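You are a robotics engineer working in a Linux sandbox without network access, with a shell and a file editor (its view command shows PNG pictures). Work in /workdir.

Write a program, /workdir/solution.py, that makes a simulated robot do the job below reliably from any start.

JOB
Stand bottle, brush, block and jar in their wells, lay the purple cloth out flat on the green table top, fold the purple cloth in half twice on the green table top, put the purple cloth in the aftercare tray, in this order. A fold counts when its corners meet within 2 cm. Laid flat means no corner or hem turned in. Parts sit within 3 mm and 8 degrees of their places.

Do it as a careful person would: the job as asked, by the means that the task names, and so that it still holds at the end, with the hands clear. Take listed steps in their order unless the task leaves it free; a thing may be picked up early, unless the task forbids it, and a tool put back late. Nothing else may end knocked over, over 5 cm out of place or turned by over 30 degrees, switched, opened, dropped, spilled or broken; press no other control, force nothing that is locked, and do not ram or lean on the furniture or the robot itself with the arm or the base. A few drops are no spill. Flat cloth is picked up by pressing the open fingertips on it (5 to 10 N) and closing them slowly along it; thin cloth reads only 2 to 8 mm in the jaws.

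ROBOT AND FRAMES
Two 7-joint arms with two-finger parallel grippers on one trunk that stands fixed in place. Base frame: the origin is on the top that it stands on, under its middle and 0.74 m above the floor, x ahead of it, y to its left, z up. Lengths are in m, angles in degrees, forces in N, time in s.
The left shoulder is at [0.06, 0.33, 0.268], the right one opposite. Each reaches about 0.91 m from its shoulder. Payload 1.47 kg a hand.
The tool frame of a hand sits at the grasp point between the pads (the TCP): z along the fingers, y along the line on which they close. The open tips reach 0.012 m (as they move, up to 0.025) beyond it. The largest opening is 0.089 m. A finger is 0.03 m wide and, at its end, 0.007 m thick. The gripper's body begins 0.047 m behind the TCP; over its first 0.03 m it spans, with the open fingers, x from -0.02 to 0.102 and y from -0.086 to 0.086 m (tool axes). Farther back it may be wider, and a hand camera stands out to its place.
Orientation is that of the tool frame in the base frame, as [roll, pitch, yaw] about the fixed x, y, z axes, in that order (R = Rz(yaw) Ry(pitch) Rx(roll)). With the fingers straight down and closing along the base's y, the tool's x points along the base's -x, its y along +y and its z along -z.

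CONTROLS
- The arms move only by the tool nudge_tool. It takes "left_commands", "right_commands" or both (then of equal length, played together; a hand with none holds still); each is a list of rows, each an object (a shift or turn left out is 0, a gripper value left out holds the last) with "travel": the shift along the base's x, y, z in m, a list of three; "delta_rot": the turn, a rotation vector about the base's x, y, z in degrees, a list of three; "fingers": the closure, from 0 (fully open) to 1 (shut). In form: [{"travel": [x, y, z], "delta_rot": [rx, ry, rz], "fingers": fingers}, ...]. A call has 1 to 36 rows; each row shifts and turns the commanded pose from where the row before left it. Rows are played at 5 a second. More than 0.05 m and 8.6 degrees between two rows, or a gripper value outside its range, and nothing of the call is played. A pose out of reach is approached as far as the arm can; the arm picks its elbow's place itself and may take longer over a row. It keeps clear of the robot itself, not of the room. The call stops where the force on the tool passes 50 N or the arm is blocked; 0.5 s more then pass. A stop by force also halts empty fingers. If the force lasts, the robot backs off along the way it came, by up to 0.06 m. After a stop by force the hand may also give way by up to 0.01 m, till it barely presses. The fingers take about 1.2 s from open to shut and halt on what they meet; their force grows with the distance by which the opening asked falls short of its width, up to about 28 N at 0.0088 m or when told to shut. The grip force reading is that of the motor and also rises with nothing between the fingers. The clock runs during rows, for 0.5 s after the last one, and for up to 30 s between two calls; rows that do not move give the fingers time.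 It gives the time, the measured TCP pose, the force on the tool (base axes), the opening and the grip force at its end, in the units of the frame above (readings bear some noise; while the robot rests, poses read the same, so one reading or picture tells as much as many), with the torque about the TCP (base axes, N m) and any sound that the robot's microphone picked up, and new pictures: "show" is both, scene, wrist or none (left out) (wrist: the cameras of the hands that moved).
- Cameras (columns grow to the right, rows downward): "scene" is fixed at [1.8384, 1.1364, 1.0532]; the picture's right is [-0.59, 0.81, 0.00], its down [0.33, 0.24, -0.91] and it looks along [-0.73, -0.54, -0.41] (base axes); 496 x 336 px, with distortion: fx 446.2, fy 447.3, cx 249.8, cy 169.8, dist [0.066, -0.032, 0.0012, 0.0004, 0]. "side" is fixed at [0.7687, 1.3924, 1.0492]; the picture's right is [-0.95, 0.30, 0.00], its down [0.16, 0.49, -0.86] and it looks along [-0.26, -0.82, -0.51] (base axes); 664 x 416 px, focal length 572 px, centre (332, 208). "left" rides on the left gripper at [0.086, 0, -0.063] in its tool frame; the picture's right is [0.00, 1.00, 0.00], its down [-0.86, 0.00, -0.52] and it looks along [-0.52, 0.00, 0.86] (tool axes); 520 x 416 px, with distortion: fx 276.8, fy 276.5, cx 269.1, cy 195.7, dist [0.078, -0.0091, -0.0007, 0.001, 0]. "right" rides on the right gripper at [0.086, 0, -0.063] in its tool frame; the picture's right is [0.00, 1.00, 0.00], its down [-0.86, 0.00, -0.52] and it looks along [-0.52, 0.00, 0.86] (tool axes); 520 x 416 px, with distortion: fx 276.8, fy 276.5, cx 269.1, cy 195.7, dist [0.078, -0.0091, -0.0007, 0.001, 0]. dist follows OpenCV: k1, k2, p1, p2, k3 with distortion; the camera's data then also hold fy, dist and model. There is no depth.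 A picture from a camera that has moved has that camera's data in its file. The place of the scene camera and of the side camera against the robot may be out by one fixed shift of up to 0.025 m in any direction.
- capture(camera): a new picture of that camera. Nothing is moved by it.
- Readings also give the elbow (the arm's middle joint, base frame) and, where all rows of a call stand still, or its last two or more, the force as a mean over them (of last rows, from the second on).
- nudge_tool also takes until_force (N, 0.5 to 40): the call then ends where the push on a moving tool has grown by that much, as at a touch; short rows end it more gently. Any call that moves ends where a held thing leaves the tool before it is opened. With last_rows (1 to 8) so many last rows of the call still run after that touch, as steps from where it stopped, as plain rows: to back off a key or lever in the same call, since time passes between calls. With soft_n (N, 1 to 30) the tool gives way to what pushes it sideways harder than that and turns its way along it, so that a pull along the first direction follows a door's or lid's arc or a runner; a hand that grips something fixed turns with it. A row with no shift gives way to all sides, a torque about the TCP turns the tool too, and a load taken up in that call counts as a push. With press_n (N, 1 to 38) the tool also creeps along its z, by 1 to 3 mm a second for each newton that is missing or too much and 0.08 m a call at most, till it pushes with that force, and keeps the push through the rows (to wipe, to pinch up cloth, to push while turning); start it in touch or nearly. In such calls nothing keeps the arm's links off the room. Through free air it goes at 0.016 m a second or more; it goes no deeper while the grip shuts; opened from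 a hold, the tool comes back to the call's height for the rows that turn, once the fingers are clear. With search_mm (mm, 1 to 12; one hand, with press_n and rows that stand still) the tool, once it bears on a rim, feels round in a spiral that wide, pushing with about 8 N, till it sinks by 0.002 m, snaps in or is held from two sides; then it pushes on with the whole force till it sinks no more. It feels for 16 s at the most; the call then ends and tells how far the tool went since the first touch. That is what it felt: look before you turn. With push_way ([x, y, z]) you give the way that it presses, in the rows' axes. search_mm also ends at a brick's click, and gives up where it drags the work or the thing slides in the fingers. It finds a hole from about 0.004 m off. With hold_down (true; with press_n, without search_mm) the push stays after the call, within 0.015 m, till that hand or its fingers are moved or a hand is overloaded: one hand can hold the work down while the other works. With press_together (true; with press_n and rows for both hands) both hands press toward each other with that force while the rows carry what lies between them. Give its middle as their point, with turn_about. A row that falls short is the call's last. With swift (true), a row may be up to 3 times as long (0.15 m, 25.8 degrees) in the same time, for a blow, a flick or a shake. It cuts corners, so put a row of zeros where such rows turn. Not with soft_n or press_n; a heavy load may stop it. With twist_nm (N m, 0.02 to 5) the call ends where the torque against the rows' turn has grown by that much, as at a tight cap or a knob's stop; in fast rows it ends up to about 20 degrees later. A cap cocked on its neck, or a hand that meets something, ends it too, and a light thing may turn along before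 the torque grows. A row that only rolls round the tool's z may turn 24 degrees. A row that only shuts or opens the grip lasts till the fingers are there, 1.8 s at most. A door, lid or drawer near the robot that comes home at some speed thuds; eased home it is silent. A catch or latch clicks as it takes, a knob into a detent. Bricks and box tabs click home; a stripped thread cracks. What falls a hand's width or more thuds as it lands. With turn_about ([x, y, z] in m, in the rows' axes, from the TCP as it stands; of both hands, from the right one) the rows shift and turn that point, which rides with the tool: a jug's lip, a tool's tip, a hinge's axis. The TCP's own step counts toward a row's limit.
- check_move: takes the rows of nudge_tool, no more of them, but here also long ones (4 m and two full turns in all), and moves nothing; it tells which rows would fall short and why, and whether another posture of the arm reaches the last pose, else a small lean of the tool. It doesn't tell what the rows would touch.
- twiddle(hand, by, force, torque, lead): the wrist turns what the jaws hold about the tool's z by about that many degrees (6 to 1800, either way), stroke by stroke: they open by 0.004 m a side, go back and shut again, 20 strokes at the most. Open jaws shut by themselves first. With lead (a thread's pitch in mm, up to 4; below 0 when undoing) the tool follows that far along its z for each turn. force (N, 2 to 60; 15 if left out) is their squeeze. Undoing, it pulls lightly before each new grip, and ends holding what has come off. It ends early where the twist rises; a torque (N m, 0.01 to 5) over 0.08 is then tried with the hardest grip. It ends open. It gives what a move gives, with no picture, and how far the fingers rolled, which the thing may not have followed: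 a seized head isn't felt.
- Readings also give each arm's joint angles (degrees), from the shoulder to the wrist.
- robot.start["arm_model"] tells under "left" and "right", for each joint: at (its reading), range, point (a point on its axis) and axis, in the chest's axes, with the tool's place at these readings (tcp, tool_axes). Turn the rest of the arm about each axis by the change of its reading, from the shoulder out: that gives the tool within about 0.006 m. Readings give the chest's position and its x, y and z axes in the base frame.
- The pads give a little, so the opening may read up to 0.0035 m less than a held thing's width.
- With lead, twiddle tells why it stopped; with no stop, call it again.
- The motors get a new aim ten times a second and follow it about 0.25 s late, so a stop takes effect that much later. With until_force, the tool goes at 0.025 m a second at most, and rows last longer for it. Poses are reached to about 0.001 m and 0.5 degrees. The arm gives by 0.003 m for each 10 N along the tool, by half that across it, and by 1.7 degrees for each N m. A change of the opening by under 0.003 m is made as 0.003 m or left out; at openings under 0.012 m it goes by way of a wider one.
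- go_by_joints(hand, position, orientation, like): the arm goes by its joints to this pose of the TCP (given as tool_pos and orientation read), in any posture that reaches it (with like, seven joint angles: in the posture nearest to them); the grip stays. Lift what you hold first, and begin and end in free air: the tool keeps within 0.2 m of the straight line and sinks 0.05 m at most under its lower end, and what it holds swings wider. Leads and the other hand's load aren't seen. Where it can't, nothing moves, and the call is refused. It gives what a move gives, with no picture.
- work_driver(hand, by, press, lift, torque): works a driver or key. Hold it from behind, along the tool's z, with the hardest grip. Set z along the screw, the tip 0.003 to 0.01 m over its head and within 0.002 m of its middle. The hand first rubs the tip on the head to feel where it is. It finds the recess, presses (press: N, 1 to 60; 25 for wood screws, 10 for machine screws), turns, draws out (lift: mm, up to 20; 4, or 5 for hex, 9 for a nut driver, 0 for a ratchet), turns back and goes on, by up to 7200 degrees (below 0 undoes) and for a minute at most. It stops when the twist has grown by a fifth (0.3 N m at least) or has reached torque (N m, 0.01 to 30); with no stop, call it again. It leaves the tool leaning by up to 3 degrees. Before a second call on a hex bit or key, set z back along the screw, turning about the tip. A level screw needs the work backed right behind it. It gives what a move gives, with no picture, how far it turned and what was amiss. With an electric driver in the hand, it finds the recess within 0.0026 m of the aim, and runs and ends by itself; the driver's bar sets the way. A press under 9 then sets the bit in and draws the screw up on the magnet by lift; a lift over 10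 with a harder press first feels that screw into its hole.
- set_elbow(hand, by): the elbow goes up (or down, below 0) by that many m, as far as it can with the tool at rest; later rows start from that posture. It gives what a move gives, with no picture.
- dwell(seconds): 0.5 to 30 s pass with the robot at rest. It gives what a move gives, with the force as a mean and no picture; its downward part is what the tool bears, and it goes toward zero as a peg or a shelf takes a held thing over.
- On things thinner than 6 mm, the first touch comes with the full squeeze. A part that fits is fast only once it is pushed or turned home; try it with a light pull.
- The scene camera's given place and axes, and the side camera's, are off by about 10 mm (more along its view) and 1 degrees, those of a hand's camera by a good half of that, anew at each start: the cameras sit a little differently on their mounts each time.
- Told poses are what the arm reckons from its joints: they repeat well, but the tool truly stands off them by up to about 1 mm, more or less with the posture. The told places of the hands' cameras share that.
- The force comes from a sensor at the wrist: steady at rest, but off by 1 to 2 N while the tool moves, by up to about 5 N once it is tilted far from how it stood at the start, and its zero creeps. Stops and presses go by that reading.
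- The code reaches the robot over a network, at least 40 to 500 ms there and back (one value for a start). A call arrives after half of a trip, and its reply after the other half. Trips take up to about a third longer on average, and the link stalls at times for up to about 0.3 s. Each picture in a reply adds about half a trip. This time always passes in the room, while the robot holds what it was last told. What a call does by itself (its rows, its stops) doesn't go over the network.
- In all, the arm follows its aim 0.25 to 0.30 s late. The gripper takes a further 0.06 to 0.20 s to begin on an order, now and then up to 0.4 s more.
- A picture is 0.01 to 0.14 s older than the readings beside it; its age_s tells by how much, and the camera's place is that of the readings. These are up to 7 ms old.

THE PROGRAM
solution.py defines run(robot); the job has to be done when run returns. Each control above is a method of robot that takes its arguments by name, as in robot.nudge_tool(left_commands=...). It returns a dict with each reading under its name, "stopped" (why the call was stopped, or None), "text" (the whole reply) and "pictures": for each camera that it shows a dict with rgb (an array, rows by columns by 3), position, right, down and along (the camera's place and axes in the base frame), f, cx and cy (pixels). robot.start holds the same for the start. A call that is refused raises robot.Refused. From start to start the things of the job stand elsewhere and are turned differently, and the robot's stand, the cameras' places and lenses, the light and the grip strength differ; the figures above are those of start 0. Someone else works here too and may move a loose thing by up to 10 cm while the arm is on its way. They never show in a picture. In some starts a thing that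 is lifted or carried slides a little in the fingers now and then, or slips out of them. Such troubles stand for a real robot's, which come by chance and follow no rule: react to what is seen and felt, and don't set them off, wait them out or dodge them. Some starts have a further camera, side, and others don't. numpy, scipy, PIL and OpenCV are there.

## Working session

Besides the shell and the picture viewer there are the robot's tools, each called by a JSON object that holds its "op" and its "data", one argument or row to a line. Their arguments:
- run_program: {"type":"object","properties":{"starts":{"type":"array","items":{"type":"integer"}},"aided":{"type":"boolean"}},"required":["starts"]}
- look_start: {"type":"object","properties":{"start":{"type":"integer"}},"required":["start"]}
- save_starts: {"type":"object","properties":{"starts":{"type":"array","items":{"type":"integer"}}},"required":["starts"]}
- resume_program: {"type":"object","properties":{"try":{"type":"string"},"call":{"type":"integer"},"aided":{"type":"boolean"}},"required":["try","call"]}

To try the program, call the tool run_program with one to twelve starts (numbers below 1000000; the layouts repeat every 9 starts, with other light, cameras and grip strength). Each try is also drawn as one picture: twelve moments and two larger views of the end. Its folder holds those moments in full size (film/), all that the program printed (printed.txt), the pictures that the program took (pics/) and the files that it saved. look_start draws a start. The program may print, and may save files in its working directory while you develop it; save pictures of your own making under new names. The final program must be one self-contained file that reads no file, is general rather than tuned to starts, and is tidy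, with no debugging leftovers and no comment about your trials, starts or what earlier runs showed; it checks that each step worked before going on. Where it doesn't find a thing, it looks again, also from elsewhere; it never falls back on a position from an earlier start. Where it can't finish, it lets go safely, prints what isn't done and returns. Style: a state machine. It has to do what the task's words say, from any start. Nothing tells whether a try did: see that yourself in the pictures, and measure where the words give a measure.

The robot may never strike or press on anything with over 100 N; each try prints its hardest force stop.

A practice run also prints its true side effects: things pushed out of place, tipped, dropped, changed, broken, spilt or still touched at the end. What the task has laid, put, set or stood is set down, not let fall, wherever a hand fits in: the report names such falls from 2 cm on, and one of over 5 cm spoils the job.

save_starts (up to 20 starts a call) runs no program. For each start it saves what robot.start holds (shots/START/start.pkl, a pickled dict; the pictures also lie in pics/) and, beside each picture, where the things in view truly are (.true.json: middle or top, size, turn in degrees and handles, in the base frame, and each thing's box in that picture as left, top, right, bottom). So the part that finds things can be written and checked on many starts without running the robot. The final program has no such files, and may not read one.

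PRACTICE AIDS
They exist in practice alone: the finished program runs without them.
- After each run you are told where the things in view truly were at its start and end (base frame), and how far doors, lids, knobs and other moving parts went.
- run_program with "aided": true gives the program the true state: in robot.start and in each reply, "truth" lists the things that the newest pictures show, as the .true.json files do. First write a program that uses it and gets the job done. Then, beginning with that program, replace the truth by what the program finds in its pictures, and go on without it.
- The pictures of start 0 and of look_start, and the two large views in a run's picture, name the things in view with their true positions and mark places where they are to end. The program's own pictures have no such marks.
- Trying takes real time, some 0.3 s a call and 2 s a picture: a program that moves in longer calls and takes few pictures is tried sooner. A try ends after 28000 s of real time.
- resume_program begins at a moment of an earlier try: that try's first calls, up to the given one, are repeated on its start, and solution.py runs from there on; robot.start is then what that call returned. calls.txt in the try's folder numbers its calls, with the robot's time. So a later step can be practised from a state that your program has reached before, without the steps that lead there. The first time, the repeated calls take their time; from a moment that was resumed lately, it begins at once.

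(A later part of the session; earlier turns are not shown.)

View /workdir/tmp/a.png

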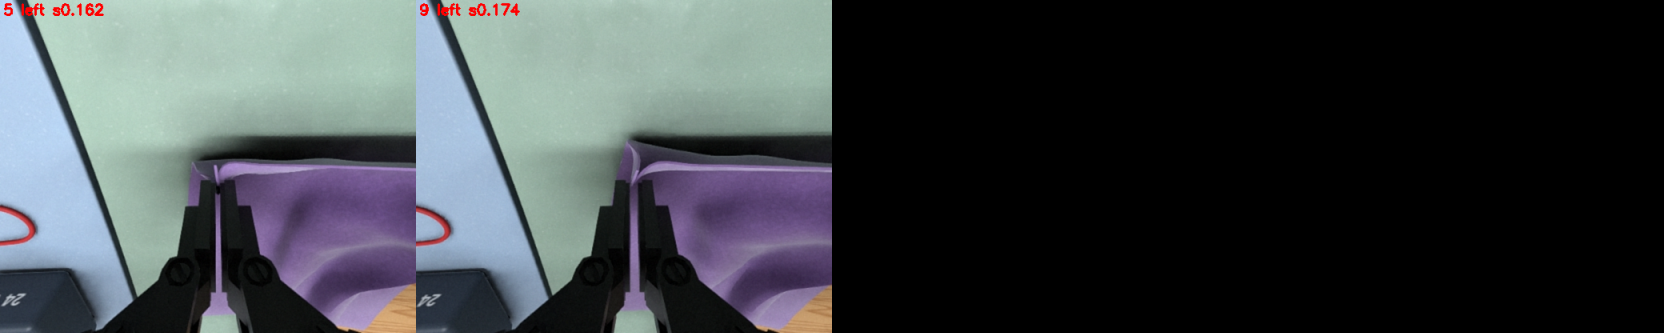

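```bash
cd /workdir && ls . src dev runs && wc -l src/*.py && cat src/a_head.py src/c_rig.py
```

```text
.:
dev
pics
runs
shots
solution.py
src
start0
summ.py
tmp

dev:
base0.py
build.py
cam0.py
clothlib.py
kin0.py
log.py
mont.py
sheet.py
t_c1.py
t_c2.py
t_c3.py
t_parts.py
truth.py

runs:
002_start0
003_start1
004_start2
005_start0
006_start0
007_start0
008_start0
009_start0
010_start0

src:
a_head.py
b_arm.py
c_rig.py
d_view.py
e_things.py
f_plan.py
  121 src/a_head.py
  144 src/b_arm.py
  197 src/c_rig.py
   45 src/d_view.py
   36 src/e_things.py
   98 src/f_plan.py
  641 total
"""Stand four parts in their wells, lay the cloth flat, fold it twice and put it in the tray.

The job is a state machine (class Job).  Every state looks with the hand cameras,
acts, and names the next state; a step is left only after a picture has confirmed it.
Lengths are in metres, angles in degrees, positions in the robot's base frame.
"""
import itertools
from dataclasses import dataclass, field, replace

import cv2
import numpy as np
from scipy import ndimage, optimize
from scipy.spatial.transform import Rotation

UP = np.array([0.0, 0.0, 1.0])
HANDS = ("left", "right")

# The fixed room.
TABLE_X = (-0.17, 0.54)
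TABLE_Y = (-0.52, 0.375)
BACK_WALL_X = -0.185
SIDE_WALL_Y = -0.53
MAST_RADIUS = 0.07
COLUMN_RADIUS = 0.048

# The gripper.
MAX_OPENING = 0.0888


class Trouble(Exception):
    """A step did not go as planned; the state machine decides what follows."""


# ---------------------------------------------------------------- geometry

def turn(axis, degrees):
    return Rotation.from_rotvec(np.asarray(axis, float) * degrees, degrees=True).as_matrix()


def heading(degrees):
    return np.array([np.cos(np.radians(degrees)), np.sin(np.radians(degrees)), 0.0])


def bearing(vector):
    return float(np.degrees(np.arctan2(vector[1], vector[0])))


def wrap(degrees, period=360.0):
    return (degrees + period / 2) % period - period / 2


def unit(vector):
    return vector / np.maximum(np.linalg.norm(vector, axis=-1, keepdims=True), 1e-12)


def at_height(point, z):
    return np.array([point[0], point[1], z], float)


def hand_axes(yaw, tilt=0.0):
    """Fingers down.  The camera faces along `yaw`; `tilt` leans the wrist the same way."""
    return turn(UP, yaw) @ turn((0, 1, 0), tilt) @ np.diag([-1.0, 1.0, -1.0])


@dataclass(frozen=True, eq=False)
class Pose:
    p: np.ndarray
    R: np.ndarray

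    def shifted(self, by):
        return Pose(self.p + by, self.R)

    def raised(self, dz):
        return self.shifted(dz * UP)

    def apply(self, points):
        return np.asarray(points) @ self.R.T + self.p

    def local(self, points):
        return (np.asarray(points) - self.p) @ self.R

    def __matmul__(self, other):
        return Pose(self.apply(other.p), self.R @ other.R)

    def inverse(self):
        return Pose(-self.p @ self.R, self.R.T)

    def turn_to(self, other):
        return Rotation.from_matrix(other.R @ self.R.T).as_rotvec(degrees=True)

    def toward(self, other, share):
        return Pose(self.p + share * (other.p - self.p), turn(self.turn_to(other), share) @ self.R)


def sample_path(poses, step=0.02, step_turn=6.0):
    """The poses after the first on a polyline, at most a step apart."""
    samples = []
    for a, b in zip(poses, poses[1:]):
        size = max(np.linalg.norm(b.p - a.p) / step, np.linalg.norm(a.turn_to(b)) / step_turn)
        count = max(1, int(np.ceil(size)))
        samples += [a.toward(b, (k + 1) / count) for k in range(count)]
    return samples


@dataclass(frozen=True, eq=False)
class Box:
    """An obstacle: a box with rounded upright edges, standing on the origin of its pose."""
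    pose: Pose
    size: tuple
    rounding: float = 0.0

    def distance(self, points):
        half = np.array(self.size) / 2
        over = np.abs(self.pose.local(points) - half[2] * UP) - half
        flat = over[..., :2] + self.rounding
        side = (np.linalg.norm(np.maximum(flat, 0), axis=-1) + np.minimum(flat.max(-1), 0)
                - self.rounding)
        both = np.stack([side, over[..., 2]], -1)
        return np.linalg.norm(np.maximum(both, 0), axis=-1) + np.minimum(both.max(-1), 0)


# ---------------------------------------------------------------- driving the robot

class Rig:
    """The robot with its commanded poses, and moves that are checked before they are made."""

    SAFE_MARGIN = 0.02
    HIGH = 0.17

    def __init__(self, robot):
        self.robot = robot
        self.reading = robot.start
        chest = Pose(np.array(robot.start["chest position"], float),
                     np.array(robot.start["chest axes"], float).T)
        self.arms = {h: Arm(robot.start["arm_model"][h], chest) for h in HANDS}
        self.aim = {h: self.pose(h) for h in HANDS}
        self.mount = {h: np.zeros(6) for h in HANDS}

    def pose(self, hand):
        axes = Rotation.from_euler("xyz", self.reading[hand + "_orientation"], degrees=True)
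        return Pose(np.array(self.reading[hand + "_tool_pos"], float), axes.as_matrix())

    def joints(self, hand):
        return np.array([self.reading[hand + "_joint angles"]], float)

    def opening(self, hand):
        return float(self.reading[hand + "_grip_width"])

    def force(self, hand):
        return np.array(self.reading[hand + "_force"], float)

    def other_balls(self, hand):
        other = HANDS[1 - HANDS.index(hand)]
        return self.arms[other].balls(self.joints(other))[0]

    def look(self, hand):
        picture = self.robot.capture(camera=hand)["pictures"][hand]
        return View(picture, self.mount[hand], self.pose(hand), self.opening(hand))

    def play(self, rows, **options):
        """Play rows, given for each hand; return why the robot stopped early, if it did."""
        length = max(map(len, rows.values()))
        for first in range(0, length, 36):
            chunk = {h: (r + [{}] * length)[first:min(first + 36, length)] for h, r in rows.items()}
            self.reading = self.robot.nudge_tool(
                **{h + "_commands": r for h, r in chunk.items()}, **options)
            for hand, played in chunk.items():
                aim = self.aim[hand]
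                for row in played:
                    aim = Pose(aim.p + row.get("travel", 0), turn(row.get("delta_rot", 0 * UP), 1) @ aim.R)
                now = self.pose(hand)
                astray = np.linalg.norm(aim.p - now.p) > 0.008 or np.linalg.norm(aim.turn_to(now)) > 3
                self.aim[hand] = now if self.reading["stopped"] or "press_n" in options or astray else aim
            if self.reading["stopped"]:
                return self.reading["stopped"]
        return None

    def rows(self, paths, speed):
        """Rows that take the hands through their waypoints in step, easing in and out."""
        paths = {h: [self.aim[h]] + list(path) for h, path in paths.items()}
        legs = len(next(iter(paths.values()))) - 1
        rows = {h: [] for h in paths}
        for leg in range(legs):
            shifts = {h: path[leg + 1].p - path[leg].p for h, path in paths.items()}
            turns = {h: path[leg].turn_to(path[leg + 1]) for h, path in paths.items()}
            size = max(max(np.linalg.norm(shifts[h]) / (speed / 5), np.linalg.norm(turns[h]) / 8)
                       for h in paths)
            shares = [1.0] * max(1, int(np.ceil(size)))
            if size > 1 and leg == 0:
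                shares = [0.4] + shares
            if size > 1 and leg == legs - 1:
                shares = shares + [0.4]
            for share in np.array(shares) / sum(shares):
                for h in paths:
                    rows[h].append({"travel": (shifts[h] * share).tolist(),
                                    "delta_rot": (turns[h] * share).tolist()})
        return rows

    def move(self, paths, speed=0.2, openings=None, rest=0, **options):
        """Move along waypoints; a stop that was not asked for is Trouble."""
        rows = self.rows(paths, speed)
        for hand, opening in (openings or {}).items():
            rows[hand][0]["fingers"] = closure(opening)
        stop = self.play({h: r + [{}] * rest for h, r in rows.items()}, **options)
        if stop and "until_force" not in options:
            raise Trouble(stop)
        return stop

    def grip(self, openings, steps=1, rest=2, **options):
        """Bring the fingers to these openings, in even steps."""
        rows = {h: [{"fingers": closure(w)} for w in np.linspace(self.opening(h), goal, steps + 1)[1:]]
                + [{}] * rest for h, goal in openings.items()}
        return self.play(rows, **options)

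    def margin_along(self, hand, q, poses):
        """For each starting posture, the arm's least margin along the poses."""
        arm = self.arms[hand]
        path, held = arm.follow(q, sample_path(poses))
        return np.where(held, arm.margin(path, self.other_balls(hand)).min(1), -1.0)

    def best_posture(self, hand, poses):
        """The posture at the first pose from which the others are best followed, and its margin."""
        arm, now = self.arms[hand], self.joints(hand)
        continued, held = arm.follow(now, sample_path([self.aim[hand], poses[0]]))
        q = np.vstack([continued[held, -1], arm.postures(poses[0])])
        if not len(q):
            return None, -1.0
        margins = self.margin_along(hand, q, poses)
        merit = np.minimum(margins, 1.5 * self.SAFE_MARGIN) - 2e-5 * np.linalg.norm(q - now, axis=1)
        return q[merit.argmax()], float(margins[merit.argmax()])

    def best_pair(self, paths):
        """Postures at the paths' starts that let both arms follow them in step, and their margin."""
        counts = np.max([[len(sample_path([a, b])) for a, b in zip(p, p[1:])] for p in paths.values()], 0)
        choices = {}
        for hand, poses in paths.items():
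            arm, now = self.arms[hand], self.joints(hand)
            continued, held = arm.follow(now, sample_path([self.aim[hand], poses[0]]))
            q = np.vstack([continued[held, -1], arm.postures(poses[0])])
            if not len(q):
                return None, -1.0
            steps = [a.toward(b, (k + 1) / n) for a, b, n in zip(poses, poses[1:], counts) for k in range(n)]
            path, held = arm.follow(q, steps)
            margins = np.where(held, arm.margin(path).min(1), -1.0)
            effort = 2e-5 * np.linalg.norm(q - now, axis=1)
            order = np.argsort(effort - np.minimum(margins, 1.5 * self.SAFE_MARGIN))[:12]
            choices[hand] = [(q[i], margins[i], effort[i], arm.balls(path[i])) for i in order]
        rated = []
        for left, right in itertools.product(choices["left"], choices["right"]):
            apart = np.linalg.norm(left[3][:, :, None] - right[3][:, None], axis=-1)
            margin = min(left[1], right[1], (apart - Arm.RADII[:, None] - Arm.RADII).min())
            merit = min(margin, 1.5 * self.SAFE_MARGIN) - left[2] - right[2]
            rated.append((merit, {"left": left[0], "right": right[0]}, margin))
        return max(rated, key=lambda entry: entry[0])[1:]

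    def travel(self, hand, goal, then=(), opening=None, obstacles=(), posture=None):
        """Take an empty hand through free air to a pose from which `then` can be followed."""
        start = self.aim[hand]
        width = max(self.opening(hand), opening or 0)
        high = [start.raised(max(0, self.HIGH - start.p[2])), goal.raised(max(0, self.HIGH - goal.p[2]))]
        openings = None if opening is None else {hand: opening}
        if posture is None:
            posture, margin = self.best_posture(hand, [high[1], goal, *then])
        else:
            margin = self.margin_along(hand, posture[None], [high[1], goal, *then])[0]
        if margin < 0:
            raise Trouble(f"the {hand} arm has no clear posture there")
        here = self.arms[hand].margin(self.joints(hand), self.other_balls(hand))[0]
        needed = min(self.SAFE_MARGIN, margin - 0.003, here - 0.003)
        room = min(0.015, hand_clearance([start, goal], width, obstacles) - 0.002)
        for route in ([goal], high + [goal]):
            if (hand_clearance(sample_path([start, *route]), width, obstacles) > room
                    and self.margin_along(hand, self.joints(hand), [start, *route, *then])[0] > needed):
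                return self.move({hand: route}, openings=openings, rest=1)
        if start.p[2] < self.HIGH - 0.005:
            self.move({hand: high[:1]})
        self.swing(hand, high[1], posture)
        return self.move({hand: [goal]}, openings=openings, rest=1)

    def swing(self, hand, goal, posture):
        """Change posture by the joints, through an open posture where the direct way is tight."""
        arm, now = self.arms[hand], self.joints(hand)[0]

        def room(*postures):
            q = np.vstack([np.linspace(a, b, 16) for a, b in zip(postures, postures[1:])])
            p, R = arm.forward(q[2:-2])[:2]
            gap = hand_clearance(list(map(Pose, p, R)), self.opening(hand), [])
            return min(arm.margin(q[2:-2], self.other_balls(hand)).min(), gap, p[:, 2].min() - 0.12, 0.015)

        routes = [[posture]]
        if room(now, posture) < 0.015:
            stand = np.array([0.36, 0.75 * arm.shoulder[1], 0.25])
            routes += [[q, posture] for yaw in (0, 90, 180, 270)
                       for q in arm.postures(Pose(stand, hand_axes(yaw)), 30)]
        routes.sort(key=lambda r: 1e-6 * np.abs(np.diff([now, *r], axis=0)).sum() - room(now, *r))
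        for route in routes[:6]:
            try:
                for q in route:
                    p, R = arm.forward(q[None])[:2]
                    self.by_joints(hand, goal if q is posture else Pose(p[0], R[0]), q)
                return
            except self.robot.Refused:
                continue
        raise Trouble(f"the {hand} arm cannot change its posture")

    def by_joints(self, hand, goal, posture):
        angles = Rotation.from_matrix(goal.R).as_euler("xyz", degrees=True)
        self.reading = self.robot.go_by_joints(
            hand=hand, position=goal.p.tolist(), orientation=angles.tolist(), like=posture.tolist())
        self.aim[hand] = self.pose(hand)
        if self.reading["stopped"]:
            raise Trouble(self.reading["stopped"])


def closure(opening):
    return float(np.clip(1 - opening / MAX_OPENING, 0, 1))
```

```bash
cd /workdir && cat src/b_arm.py src/d_view.py src/e_things.py src/f_plan.py
```

```text
# ---------------------------------------------------------------- the arms' shape and joints

def tip_reach(opening):
    """How far the fingertips stand beyond the TCP; the linkage swings on an arc."""
    return np.sqrt(0.0547 ** 2 - (opening / 2 - 0.0095) ** 2) - 0.030


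def block_points(xs, ys, zs):
    return np.array(list(itertools.product(xs, ys, zs)), float)


def finger_points(opening):
    """Points on the fingers, in the tool frame."""
    half, tip = opening / 2, tip_reach(opening)
    across = np.linspace(-0.015, 0.015, 5)
    one = np.vstack([
        block_points(across, (half, half + 0.007), (tip,)),
        block_points(across, (half, half + 0.014), tip - np.array([0.01, 0.02, 0.03, 0.04]))])
    return np.vstack([one, one * (1, -1, 1)])


def housing_points(opening):
    """Points on the knuckles, the gripper's body and its camera, in the tool frame."""
    half, tip = opening / 2, tip_reach(opening)
    knuckle = np.linspace((0, half + 0.018, tip - 0.045), (0, 0.056 + 0.7 * half, tip - 0.075), 4)
    knuckles = [(knuckle + (x, 0, 0)) * (1, side, 1) for x in (-0.01, 0.01) for side in (-1, 1)]
    return np.vstack(knuckles + [
        block_points((-0.027, 0, 0.027), np.linspace(-0.052, 0.052, 6), (-0.047,)),
        block_points((-0.035, 0.035), (-0.05, 0, 0.05), (-0.09, -0.14)),
        block_points((-0.058,), (-0.018, 0, 0.018), (-0.08, -0.125)),
        block_points((0.075, 0.093), (-0.02, 0, 0.02), (-0.055,)),
        block_points((0.11,), (-0.02, 0, 0.02), (-0.08,))])


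def hand_clearance(poses, opening, obstacles):
    """The least gap between the hand at these poses and the obstacles, table and side wall."""
    fingers = np.vstack([pose.apply(finger_points(opening)) for pose in poses])
    housing = np.vstack([pose.apply(housing_points(opening)) for pose in poses])
    points = np.vstack([fingers, housing])
    gaps = [housing[:, 2].min(), points[:, 1].min() - SIDE_WALL_Y]
    return min(gaps + [box.distance(points).min() for box in obstacles])


class Arm:
    """Forward and inverse kinematics and clearances; all methods take batches of postures."""

    RADII = np.array([0.07, 0.07, 0.07, 0.08, 0.055, 0.05, 0.05, 0.055, 0.045, 0.045,
                      0.055, 0.045, 0.03, 0.02, 0.02, 0.025])
    HAND_BALLS = np.array([[0, 0, -0.11], [0, 0, -0.05], [0.09, 0, -0.075],
                           [0, 0.055, -0.055], [0, -0.055, -0.055], [0, 0, 0]])
    FOREARM = 5

    def __init__(self, model, chest):
        self.rest = np.array(model["at"], float)
        self.range = np.array(model["range"], float)
        self.points = chest.apply(model["point"])
        self.axes = unit(np.array(model["axis"], float) @ chest.R.T)
        tool = Rotation.from_matrix(np.array(model["tool_axes"], float).T).as_matrix()
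        self.tool = chest @ Pose(np.array(model["tcp"], float), tool)
        self.cross = np.array([np.cross(np.eye(3), axis) for axis in self.axes])
        self.shoulder = self.points[0]

    def forward(self, q):
        """TCP positions, tool axes, and each joint's point and axis."""
        angles = np.radians(q - self.rest)[..., None, None]
        R, t = np.tile(np.eye(3), (len(q), 1, 1)), np.zeros((len(q), 3))
        points, axes = [], []
        for i, K in enumerate(self.cross):
            points.append(R @ self.points[i] + t)
            axes.append(R @ self.axes[i])
            R = R @ (np.eye(3) + np.sin(angles[:, i]) * K + (1 - np.cos(angles[:, i])) * (K @ K))
            t = points[-1] - R @ self.points[i]
        return R @ self.tool.p + t, R @ self.tool.R, np.stack(points, 1), np.stack(axes, 1)

    def step(self, q, goal):
        """The least joint motion toward the goal, and how far off the goal was."""
        p, R, points, axes = self.forward(q)
        twist = Rotation.from_matrix(goal.R @ R.transpose(0, 2, 1)).as_rotvec()
        error = np.concatenate([goal.p - p, twist], 1)
        J = np.concatenate([np.cross(axes, p[:, None] - points), axes], 2)
        gram = J.transpose(0, 2, 1) @ J + 1e-5 * np.eye(6)
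        dq = np.degrees(J @ np.linalg.solve(gram, error[..., None]))[..., 0]
        dq *= np.minimum(1, 25 / np.maximum(np.abs(dq).max(1, keepdims=True), 1e-9))
        return q + dq, np.linalg.norm(error, axis=1)

    def follow(self, q, poses):
        """The postures that the controller passes along the poses, and which paths hold."""
        path, held = [q], np.ones(len(q), bool)
        for pose in poses:
            for _ in range(3):
                q, error = self.step(q, pose)
            held &= (error < 0.002) & (np.abs(q - path[-1]).max(1) < 25)
            path.append(q)
        return np.stack(path, 1), held

    def postures(self, goal, count=120):
        """A spread of postures that reach the goal, with the wrist bent either way."""
        low, high = np.array([[-120, -70, -120, 60, -170, -90, -170],
                              [120, 70, 120, 175, 170, 120, 170]])
        q = np.random.default_rng(0).uniform(low, high, (count, 7))
        for _ in range(40):
            q, error = self.step(q, goal)
        q = wrap(q[error < 1e-4] - self.range.mean(1)) + self.range.mean(1)
        return q[(self.slack(q) > 0) & (np.abs(q[:, 5]) > 10)]

    def slack(self, q):
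        return np.minimum(q - self.range[:, 0], self.range[:, 1] - q).min(-1)

    def balls(self, q):
        """Centres of the balls (radii in RADII) that cover the arm from shoulder to fingertips."""
        p, R, points, axes = self.forward(q)
        shoulder, upper, elbow, wrist, flange = (points[:, i] for i in (0, 2, 3, 4, 6))
        reach = np.sum((wrist - elbow) * axes[:, 4], 1, keepdims=True) * axes[:, 4]
        arm = [shoulder, (shoulder + upper) / 2, (upper + elbow) / 2, elbow, wrist - 0.8 * reach,
               wrist - 0.5 * reach, wrist - 0.25 * reach, wrist, flange + 0.07 * -R[:, :, 2], flange]
        hand = p[:, None] + self.HAND_BALLS @ R.transpose(0, 2, 1)
        return np.concatenate([np.stack(arm, 1), hand], 1)

    def margin(self, q, other=None):
        """The least gap to walls, mast, own column and the other arm's balls, or to a joint's end.

        Five degrees of joint travel count as a centimetre.  The hand's own gap to the side
        wall and to things on the table is left to hand_clearance.
        """
        flat = q.reshape(-1, 7)
        c, r = self.balls(flat), self.RADII
        links = slice(0, len(r) - len(self.HAND_BALLS))
        far = slice(self.FOREARM + 1, None)
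        own = c[:, far] - self.shoulder
        gaps = [c[..., 0] - r - BACK_WALL_X,
                c[:, links, 1] - r[links] - SIDE_WALL_Y,
                c[:, links, 2] - r[links] - 0.08,
                np.linalg.norm(c[..., :2], axis=-1) - r - MAST_RADIUS + 0.03,
                np.linalg.norm(own, axis=-1) - r[far] - r[0],
                np.linalg.norm(np.where(UP, np.maximum(own, 0), own), axis=-1) - r[far] - COLUMN_RADIUS,
                0.002 * self.slack(flat)[:, None],
                0.002 * (flat[:, 3:4] - 25)]
        if other is not None:
            other = np.broadcast_to(other, q.shape[:-1] + other.shape[-2:]).reshape(len(flat), -1, 3)
            apart = np.linalg.norm(c[:, :, None] - other[:, None], axis=-1)
            gaps.append((apart - r[:, None] - r).min(2))
        return np.concatenate(gaps, 1).min(1).reshape(q.shape[:-1])


# ---------------------------------------------------------------- pictures

class View:
    """A hand camera's picture.  `mount` corrects the camera's told place; it is shared and refined."""

    def __init__(self, picture, mount, tool, opening):
        self.rgb = np.asarray(picture["rgb"])
        axes = np.array([picture["right"], picture["down"], picture["along"]], float).T
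        self.told = Pose(np.array(picture["position"], float), Rotation.from_matrix(axes).as_matrix())
        self.mount, self.tool, self.opening = mount, tool, opening
        self.focal = np.array([picture["f"], picture.get("fy", picture["f"])], float)
        self.centre = np.array([picture["cx"], picture["cy"]], float)
        self.lens = np.array(picture.get("dist", [0.0] * 5), float)

    @property
    def pose(self):
        return self.told @ Pose(self.mount[:3], turn(self.mount[3:], 1))

    def project(self, points):
        local = self.pose.local(points)
        depth = np.maximum(local[..., 2], 1e-3)
        x, y = np.clip(local[..., 0] / depth, -2, 2), np.clip(local[..., 1] / depth, -2, 2)
        k1, k2, p1, p2, k3 = self.lens
        r2 = x * x + y * y
        near = np.minimum(r2, 2.0)
        gain = 1 + near * (k1 + near * (k2 + near * k3))
        bent = np.stack([x * gain + 2 * p1 * x * y + p2 * (r2 + 2 * x * x),
                         y * gain + p1 * (r2 + 2 * y * y) + 2 * p2 * x * y], -1)
        return bent * self.focal + self.centre

    def on_plane(self, pixels, z):
        """Where the rays through these pixels meet the level plane at height z."""
        matrix = np.array([[self.focal[0], 0, self.centre[0]], [0, self.focal[1], self.centre[1]], UP])
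        flat = cv2.undistortPoints(np.asarray(pixels, float).reshape(-1, 1, 2), matrix, self.lens)[:, 0]
        rays = np.c_[flat, np.ones(len(flat))] @ self.pose.R.T
        return self.pose.p + rays * ((z - self.pose.p[2]) / np.minimum(rays[:, 2], -1e-3))[:, None]


def camera_over(point, height, yaw, tilt=31.0):
    """The hand pose that puts the camera `height` above the table, looking at the point."""
    R = hand_axes(yaw, tilt)
    along = R @ unit(np.array([-0.52, 0, 0.86]))
    return Pose(at_height(point, 0) + along * height / along[2] - R @ (0.086, 0, -0.063), R)


# ---------------------------------------------------------------- the things of the job

@dataclass(frozen=True, eq=False)
class Part:
    """A part; its frame has the origin in the middle of its foot and z along its axis."""
    name: str
    size: tuple
    round: bool
    well_y: float
    grip_from: float

    @property
    def corners(self):
        x, y, z = self.size
        return block_points((-x / 2, 0, x / 2), (-y / 2, 0, y / 2), np.linspace(0, z, 4))

    def box(self, pose):
        return Box(pose, self.size, self.size[0] / 2 if self.round else 0.0)

    def seat(self, tray):
        return tray @ Pose(np.array([WELLS_X, self.well_y, TRAY_FLOOR]), np.eye(3))


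PARTS = (
    Part("bottle", (0.03, 0.03, 0.079), True, -0.0675, 0.031),
    Part("brush", (0.022, 0.022, 0.076), True, -0.025, 0.036),
    Part("block", (0.03, 0.016, 0.06), False, 0.0123, 0.031),
    Part("jar", (0.041, 0.041, 0.042), True, 0.0615, 0.0275),
)

# The aftercare tray; its x axis points from the wells to the cloth's compartment.
TRAY_SIZE = (0.256, 0.192, 0.028)
TRAY_FLOOR = 0.004
WELLS_X = -0.0915


# ---------------------------------------------------------------- planning a part's transfer

@dataclass(frozen=True, eq=False)
class Transfer:
    """How the right hand takes a part from `pick` to `place`."""
    pick: Pose
    place: Pose
    width: float
    way: list = field(default_factory=list)
    posture: np.ndarray = None

    @property
    def hover(self):
        return self.pick.raised(0.065)


def grasp_on(part, yaw, tilt):
    """The hand's pose on an upright part, in the part's frame, and the part's width there."""
    R = hand_axes(yaw, tilt)
    width = part.size[1] if abs(R[1, 1]) > 0.5 else part.size[0]
    fingertip = finger_points(width)[:5].mean(0) * UP
    lowest = (finger_points(width) @ R.T)[:, 2].min()
    pad = R @ (fingertip - 0.008 * UP)
    return Pose(np.array([-pad[0], -pad[1], part.grip_from - lowest]), R), width


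def carrying_way(start, end, grasp, part, width, obstacles):
    """Waypoints from above one place to above another: low where there is room, else over the top."""
    def raised_to(pose, foot_z):
        return pose.raised(foot_z - (pose @ grasp.inverse()).apply(part.corners)[:, 2].min())

    def room(way):
        poses = sample_path(way)
        load = np.vstack([(pose @ grasp.inverse()).apply(part.corners) for pose in poses])
        return min([hand_clearance(poses, width, obstacles)] + [b.distance(load).min() for b in obstacles])

    first, last = raised_to(start, 0.04), raised_to(end, 0.04)
    enough = min(0.01, room([first, first]) - 0.001, room([last, last]) - 0.001)
    middle = first.toward(last, 0.5)
    ways = [[first, last]] + [[first, middle.shifted(reach * heading(angle)), last]
                              for reach in (0.05, 0.1) for angle in range(0, 360, 45)]
    over = [raised_to(start, 0.095), raised_to(end, 0.095)]
    return next((way for way in ways if room(way) > enough), [first, *over, last])


def plan_transfer(rig, part, pose, goal, obstacles):
    """Choose a grasp and an arm posture that suit both where the part stands and its well."""
    options = []
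    yaws = range(0, 360, 15 if part.round else 90)
    for yaw, tilt in itertools.product(yaws, (0, -15, 15, -30, 30, 42)):
        grasp, width = grasp_on(part, yaw, tilt)
        place = goal @ grasp
        place_gap = hand_clearance([place, place.raised(0.03)], width + 0.008, obstacles)
        if place_gap < 0.002:
            continue
        for spin in (0, -20, 20, -45, 45, -70, 70, -90, 90) if part.round else (0,):
            facing = Pose(pose.p, turn(UP, spin) @ goal.R) if part.round else pose
            if not part.round and facing.R[:, 0] @ goal.R[:, 0] < 0:
                facing = Pose(pose.p, turn(UP, 180) @ pose.R)
            pick = facing @ grasp
            pick_gap = hand_clearance([pick, pick.raised(0.03)], width + 0.016, obstacles)
            if pick_gap > 0.002:
                cost = (abs(tilt + 3) / 30 + abs(spin) / 120 + 60 * max(0, 0.014 - pick_gap)
                        + 150 * max(0, 0.012 - place_gap) + abs(wrap(yaw - 240)) / 400)
                options.append((cost, grasp, Transfer(pick, place, width)))
    return choose_transfer(rig, part, options, obstacles)


def choose_transfer(rig, part, options, obstacles):
    """The cheapest option that the arm can carry out with a margin."""
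    arm, known, best = rig.arms["right"], {}, (np.inf, None)

    def margin_at(pose):
        key = (*pose.p.round(3), *pose.R.round(1).ravel())
        if key not in known:
            known[key] = np.max(arm.margin(arm.postures(pose, 60)), initial=-1.0)
        return known[key]

    for cost, grasp, option in sorted(options, key=lambda entry: entry[0]):
        if cost > best[0] - 0.3:
            break
        if any(cost + tightness(margin_at(pose)) > best[0] - 0.3 for pose in (option.place, option.pick)):
            continue
        way = carrying_way(option.pick, option.place, grasp, part, option.width, obstacles)
        above = option.hover.raised(max(0, rig.HIGH - option.hover.p[2]))
        posture, margin = rig.best_posture(
            "right", [above, option.pick, *way, option.place, option.place.raised(0.1)])
        if cost + tightness(margin) < best[0]:
            best = cost + tightness(margin), replace(option, way=way, posture=posture)
    if best[1] is None:
        raise Trouble(f"no clear way to move the {part.name}")
    return best[1]


def tightness(margin):
    return np.inf if margin < 0.002 else 100 * max(0.0, 0.025 - margin)
```

```bash
cd /workdir && cat dev/log.py dev/truth.py dev/clothlib.py dev/t_parts.py dev/t_c2.py dev/t_c3.py dev/sheet.py dev/build.py
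```

```text
import pickle,time,sys
LOG=open('log.txt','w')
def log(*a):
    print(*a,file=LOG);LOG.flush()
class Logged:
    def __init__(s,robot):
        s._r=robot;s.start=dict(robot.start);s.Refused=robot.Refused;s.truth=robot.start.get('truth');s.n=0;s.last=robot.start;s.tag=''
        if 'arm_model' not in s.start:
            s.start['arm_model']=pickle.load(open('/workdir/shots/0/start.pkl','rb'))['arm_model']
    def __getattr__(s,name):
        def call(**k):
            s.n+=1
            try: r=getattr(s._r,name)(**k)
            except s.Refused as e:
                log('  REFUSED',name,e); raise
            s.truth=r.get('truth') or s.truth
            if 'time_s' in r: s.last=r
            if name=='capture':
                pickle.dump(dict(pic=r['pictures'][k['camera']],cam=k['camera'],truth=s.truth,last={a:b for a,b in s.last.items() if a not in('pictures','text')},tag=s.tag,n=s.n),open('v%03d_%s.pkl'%(s.n,k['camera']),'wb'))
                log('  #%d capture'%s.n,k['camera'],s.tag)
            elif name=='check_move': log('  check',r['text'][:300])
            else:
                hs=[k['hand']] if 'hand' in k else [h for h in HANDS if h+'_commands' in k]
                o={a:b for a,b in k.items() if a not in('left_commands','right_commands','position','orientation','hand','like')}
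                log('  #%d %.0fs %s'%(s.n,r['time_s'],name[:5]),o or '',*['%s p%s F%s w%.4f q%s'%(h[0],r[h+'_tool_pos'],r[h+'_force'],r[h+'_grip_width'],[round(x) for x in r[h+'_joint angles']]) for h in hs],('STOP '+r['stopped'].split(';')[0]) if r['stopped'] else '',r['text'].split('time_s')[0].strip() if not r['stopped'] else '',*[l for l in r['text'].split('\n') if 'sound' in l or 'heard' in l])
            return r
        return call
NAMES={'bottle':'chain wash bottle','brush':'chain brush','block':'buffing block','jar':'polish jar'}
def tr_get(truth,name):
    for t in truth:
        if t['name']==name and 'centre' in t: return t
def tr_pose(truth,name):
    t=tr_get(truth,NAMES.get(name,name))
    if t is None: return None
    return Pose(np.array([*t['centre'][:2],t['foot_top_z'][0]]),turn(UP,t['yaw']-90))
def cl(robot):
    t=tr_get(robot.truth,'purple cloth')
    return np.array(t['own_corners'])
def show(robot,rig,tag,*hands):
    robot.tag=tag
    for h in hands:
        if h in HANDS: rig.look(h)
        else: robot.capture(camera=h)
    t=tr_get(robot.truth,'purple cloth')
    log('CLOTH',tag,{k:v for k,v in t.items() if k not in('name','corners','box')} if t else None)
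def tip_pose(p,h,yaw,tilt=0,w=0.0):
    R=hand_axes(yaw,tilt)
    return Pose(at_height(p,h)-R[:,2]*tip_reach(w)+UP*0.015*abs(np.sin(np.radians(tilt))),R)
def pinch(rig,hand,inward,w=0.03,f=7,steps=8):
    f0=rig.force(hand)
    rig.move({hand:[rig.aim[hand].raised(-0.06)]},0.025,until_force=5)
    for _ in range(8):
        rig.play({hand:[{}]*3},press_n=f)
        if (rig.force(hand)-f0)[2]>0.65*f: break
    rows=[{'fingers':closure(x),'travel':(inward*w/2/steps).tolist()} for x in np.linspace(w,0,steps+1)[1:]]
    rig.play({hand:rows+[{}]},press_n=f)
def overview(robot,rig,tag,pt=(0.36,-0.13),h=0.36):
    rig.travel('left',Pose(np.array([0.42,0.2,0.2]),hand_axes(180)),opening=0.088)
    rig.travel('right',camera_over(pt,h,180,15),opening=0.088)
    show(robot,rig,tag,'right')
def run(robot):
    robot=Logged(robot);rig=Rig(robot);T=robot.truth
    tray=tr_pose(T,'aftercare tray');poses={p:tr_pose(T,p.name) for p in PARTS}
    robot.tag='survey'
    rig.travel('left',camera_over((0.33,0.22),0.42,0));rig.look('left')
    for pt,h,yaw,tilt in [((0.33,-0.27),0.42,0,31),((0.32,-0.28),0.33,90,31),((0.30,-0.30),0.30,180,-5),((0.28,-0.32),0.25,250,-10)]:
        rig.travel('right',camera_over(pt,h,yaw,tilt));rig.look('right')
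    for p in PARTS:
        ob=[Box(tray,TRAY_SIZE)]+[o.box(poses[o]) for o in PARTS if o is not p]
        tf=plan_transfer(rig,p,poses[p],p.seat(tray),ob)
        print(p.name,tf.posture.round())
        rig.travel('right',tf.hover,[tf.pick,*tf.way,tf.place,tf.place.raised(0.1)],obstacles=ob+[p.box(poses[p])],posture=tf.posture,opening=0.08)
        robot.tag='hover '+p.name;rig.look('right')
        rig.grip({'right':tf.width+0.016})
        rig.move({'right':[tf.pick]},0.1,rest=1)
        rig.grip({'right':tf.width-0.012},3)
        robot.tag='grip '+p.name;rig.look('right')
        rig.move({'right':tf.way[:1]},0.1,rest=1)
        robot.tag='lift '+p.name;rig.look('right')
        rig.move({'right':tf.way[1:]},0.15,rest=1)
        rig.move({'right':[tf.place.raised(0.028)]},0.1,rest=2)
        robot.tag='above '+p.name;rig.look('right')
        st=rig.move({'right':[tf.place.raised(-0.002)]},0.02,until_force=4)
        if rig.pose('right').p[2]>tf.place.p[2]+0.004:
            rig.play({'right':[{}]*5},press_n=6,search_mm=4,push_way=[0,0,-1]);print(rig.reading['text'][:300])
        print('err',rig.pose('right').p-tf.place.p)
        rig.grip({'right':tf.width+0.008})
        rig.move({'right':[tf.place.raised(0.07)]},0.1,rest=1)
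        robot.tag='after '+p.name;rig.look('right')
        print(tr_get(robot.truth,NAMES[p.name]),p.seat(tray).p)
        poses[p]=p.seat(tray)
    robot.tag='end'
    rig.travel('right',camera_over((0.33,-0.27),0.42,0));rig.look('right')
def run(robot):
    robot=Logged(robot);rig=Rig(robot)
    show(robot,rig,'start','left')
    C=cl(robot);W=0.27;w=0.03;Y=np.array([0,1.,0])
    ins=0.006+w/2
    gl=C[1]+(-0.012,-ins,0);gr=C[0]+(-0.012,ins,0)
    span=W-2*(ins+w/2)
    yc=-0.13;xf=0.50
    def both(x,y,h,tilt=0,s=span): return {'left':tip_pose((x,y+s/2),h,180,tilt),'right':tip_pose((x,y-s/2),h,180,tilt)}
    yl=gl[1]-w/2
    path=[both(0.45,yl-span/2,0.05),both(0.38,yl-span/2,0.30,-20),both(0.34,yc,0.30,-30),both(xf-0.30,yc,0.29,-35),both(xf-0.27,yc,0.255,-35),both(xf-0.17,yc,0.19,-25),both(xf-0.08,yc,0.10,-10),both(xf-0.03,yc,0.025,0),both(xf-0.012,yc,0.004,0)]
    P={h:[p[h] for p in path] for h in HANDS}
    gR=tip_pose(gr,0.02,180);gL=tip_pose(gl,0.02,180)
    pulled=gR.shifted((0,-0.04,0.02))
    q,m=rig.best_pair({'left':[gL.raised(0.17-gL.p[2]),gL,*P['left']],'right':[pulled.raised(0.17-pulled.p[2]),pulled,*P['right']]});log(q,m)
    rig.travel('left',Pose(np.array([0.42,0.40,0.2]),hand_axes(180)),opening=w)
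    rig.travel('right',gR,[pulled,*P['right']],opening=w)
    show(robot,rig,'hover','right')
    pinch(rig,'right',Y,w)
    rig.move({'right':[rig.aim['right'].raised(0.02),pulled]},0.08)
    rig.travel('left',gL,[],opening=w,posture=q['left'])
    pinch(rig,'left',-Y,w)
    rig.move({h:P[h][:1] for h in HANDS},0.08,rest=2)
    show(robot,rig,'taut','left','scene')
    rig.move({h:P[h][1:3] for h in HANDS},0.12,rest=2)
    show(robot,rig,'hang','left','scene')
    rig.move({h:P[h][3:4] for h in HANDS},0.1,rest=4)
    rig.move({h:P[h][4:] for h in HANDS},0.1,rest=1)
    show(robot,rig,'down','left','scene')
    rig.play({h:[{'fingers':closure(x),'travel':(Y*s*w/2/4).tolist()} for x in np.linspace(0,w,5)[1:]]+[{}] for h,s in (('left',1),('right',-1))})
    rig.move({h:[rig.aim[h].raised(0.05)] for h in HANDS},0.08)
    show(robot,rig,'open','left')
    overview(robot,rig,'flat')
def run(robot):
    robot=Logged(robot);rig=Rig(robot)
    def both(s): return {'left':[tip_pose((0.45,0.29),0.05,180)],'right':[tip_pose((0.45,0.29-s),0.05,180)]}
    for s in np.arange(0.15,0.23,0.004):
        rig.move(both(s),0.05,rest=3)
        r=rig.reading;log('span %.3f'%s,r.get('left_mean force'),r.get('right_mean force'),r['left_grip_width'],r['right_grip_width'])
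        if round(s*1000) in (162,174,186,198): show(robot,rig,'s%.3f'%s,'left')
import sys,glob,pickle,cv2,numpy as np,os
sys.path.insert(0,'/workdir/dev')
from mont import mont
# usage: sheet.py run cols scale [filter...]
runs=sorted(glob.glob('/workdir/runs/*'))
d=runs[-1] if sys.argv[1]=='last' else glob.glob('/workdir/runs/%s*'%sys.argv[1])[0]
if os.path.exists('/workdir/tmp/a.png'): os.remove('/workdir/tmp/a.png')
ims=[]
for f in sorted(glob.glob(d+'/v*.pkl')):
    v=pickle.load(open(f,'rb'));name='%d %s %s'%(v['n'],v['cam'],v['tag'])
    if sys.argv[4:] and not any((v['n']==int(k)) if k.isdigit() else (int(k.split('-')[0])<=v['n']<=int(k.split('-')[1])) if '-' in k else k in name for k in sys.argv[4:]): continue
    im=np.ascontiguousarray(v['pic']['rgb'][...,::-1])[:416,:520].copy();cv2.putText(im,name,(4,18),0,0.6,(0,0,255),2);ims.append(im)
mont(ims,int(sys.argv[2]),'/workdir/tmp/a.png',float(sys.argv[3]))
import sys,glob
s=''.join(open(f).read() for f in sorted(glob.glob('/workdir/src/*.py')))
for f in sys.argv[1:]: s+='\n\n'+open(f).read()
open('/workdir/solution.py','w').write(s.rstrip()+'\n')
```

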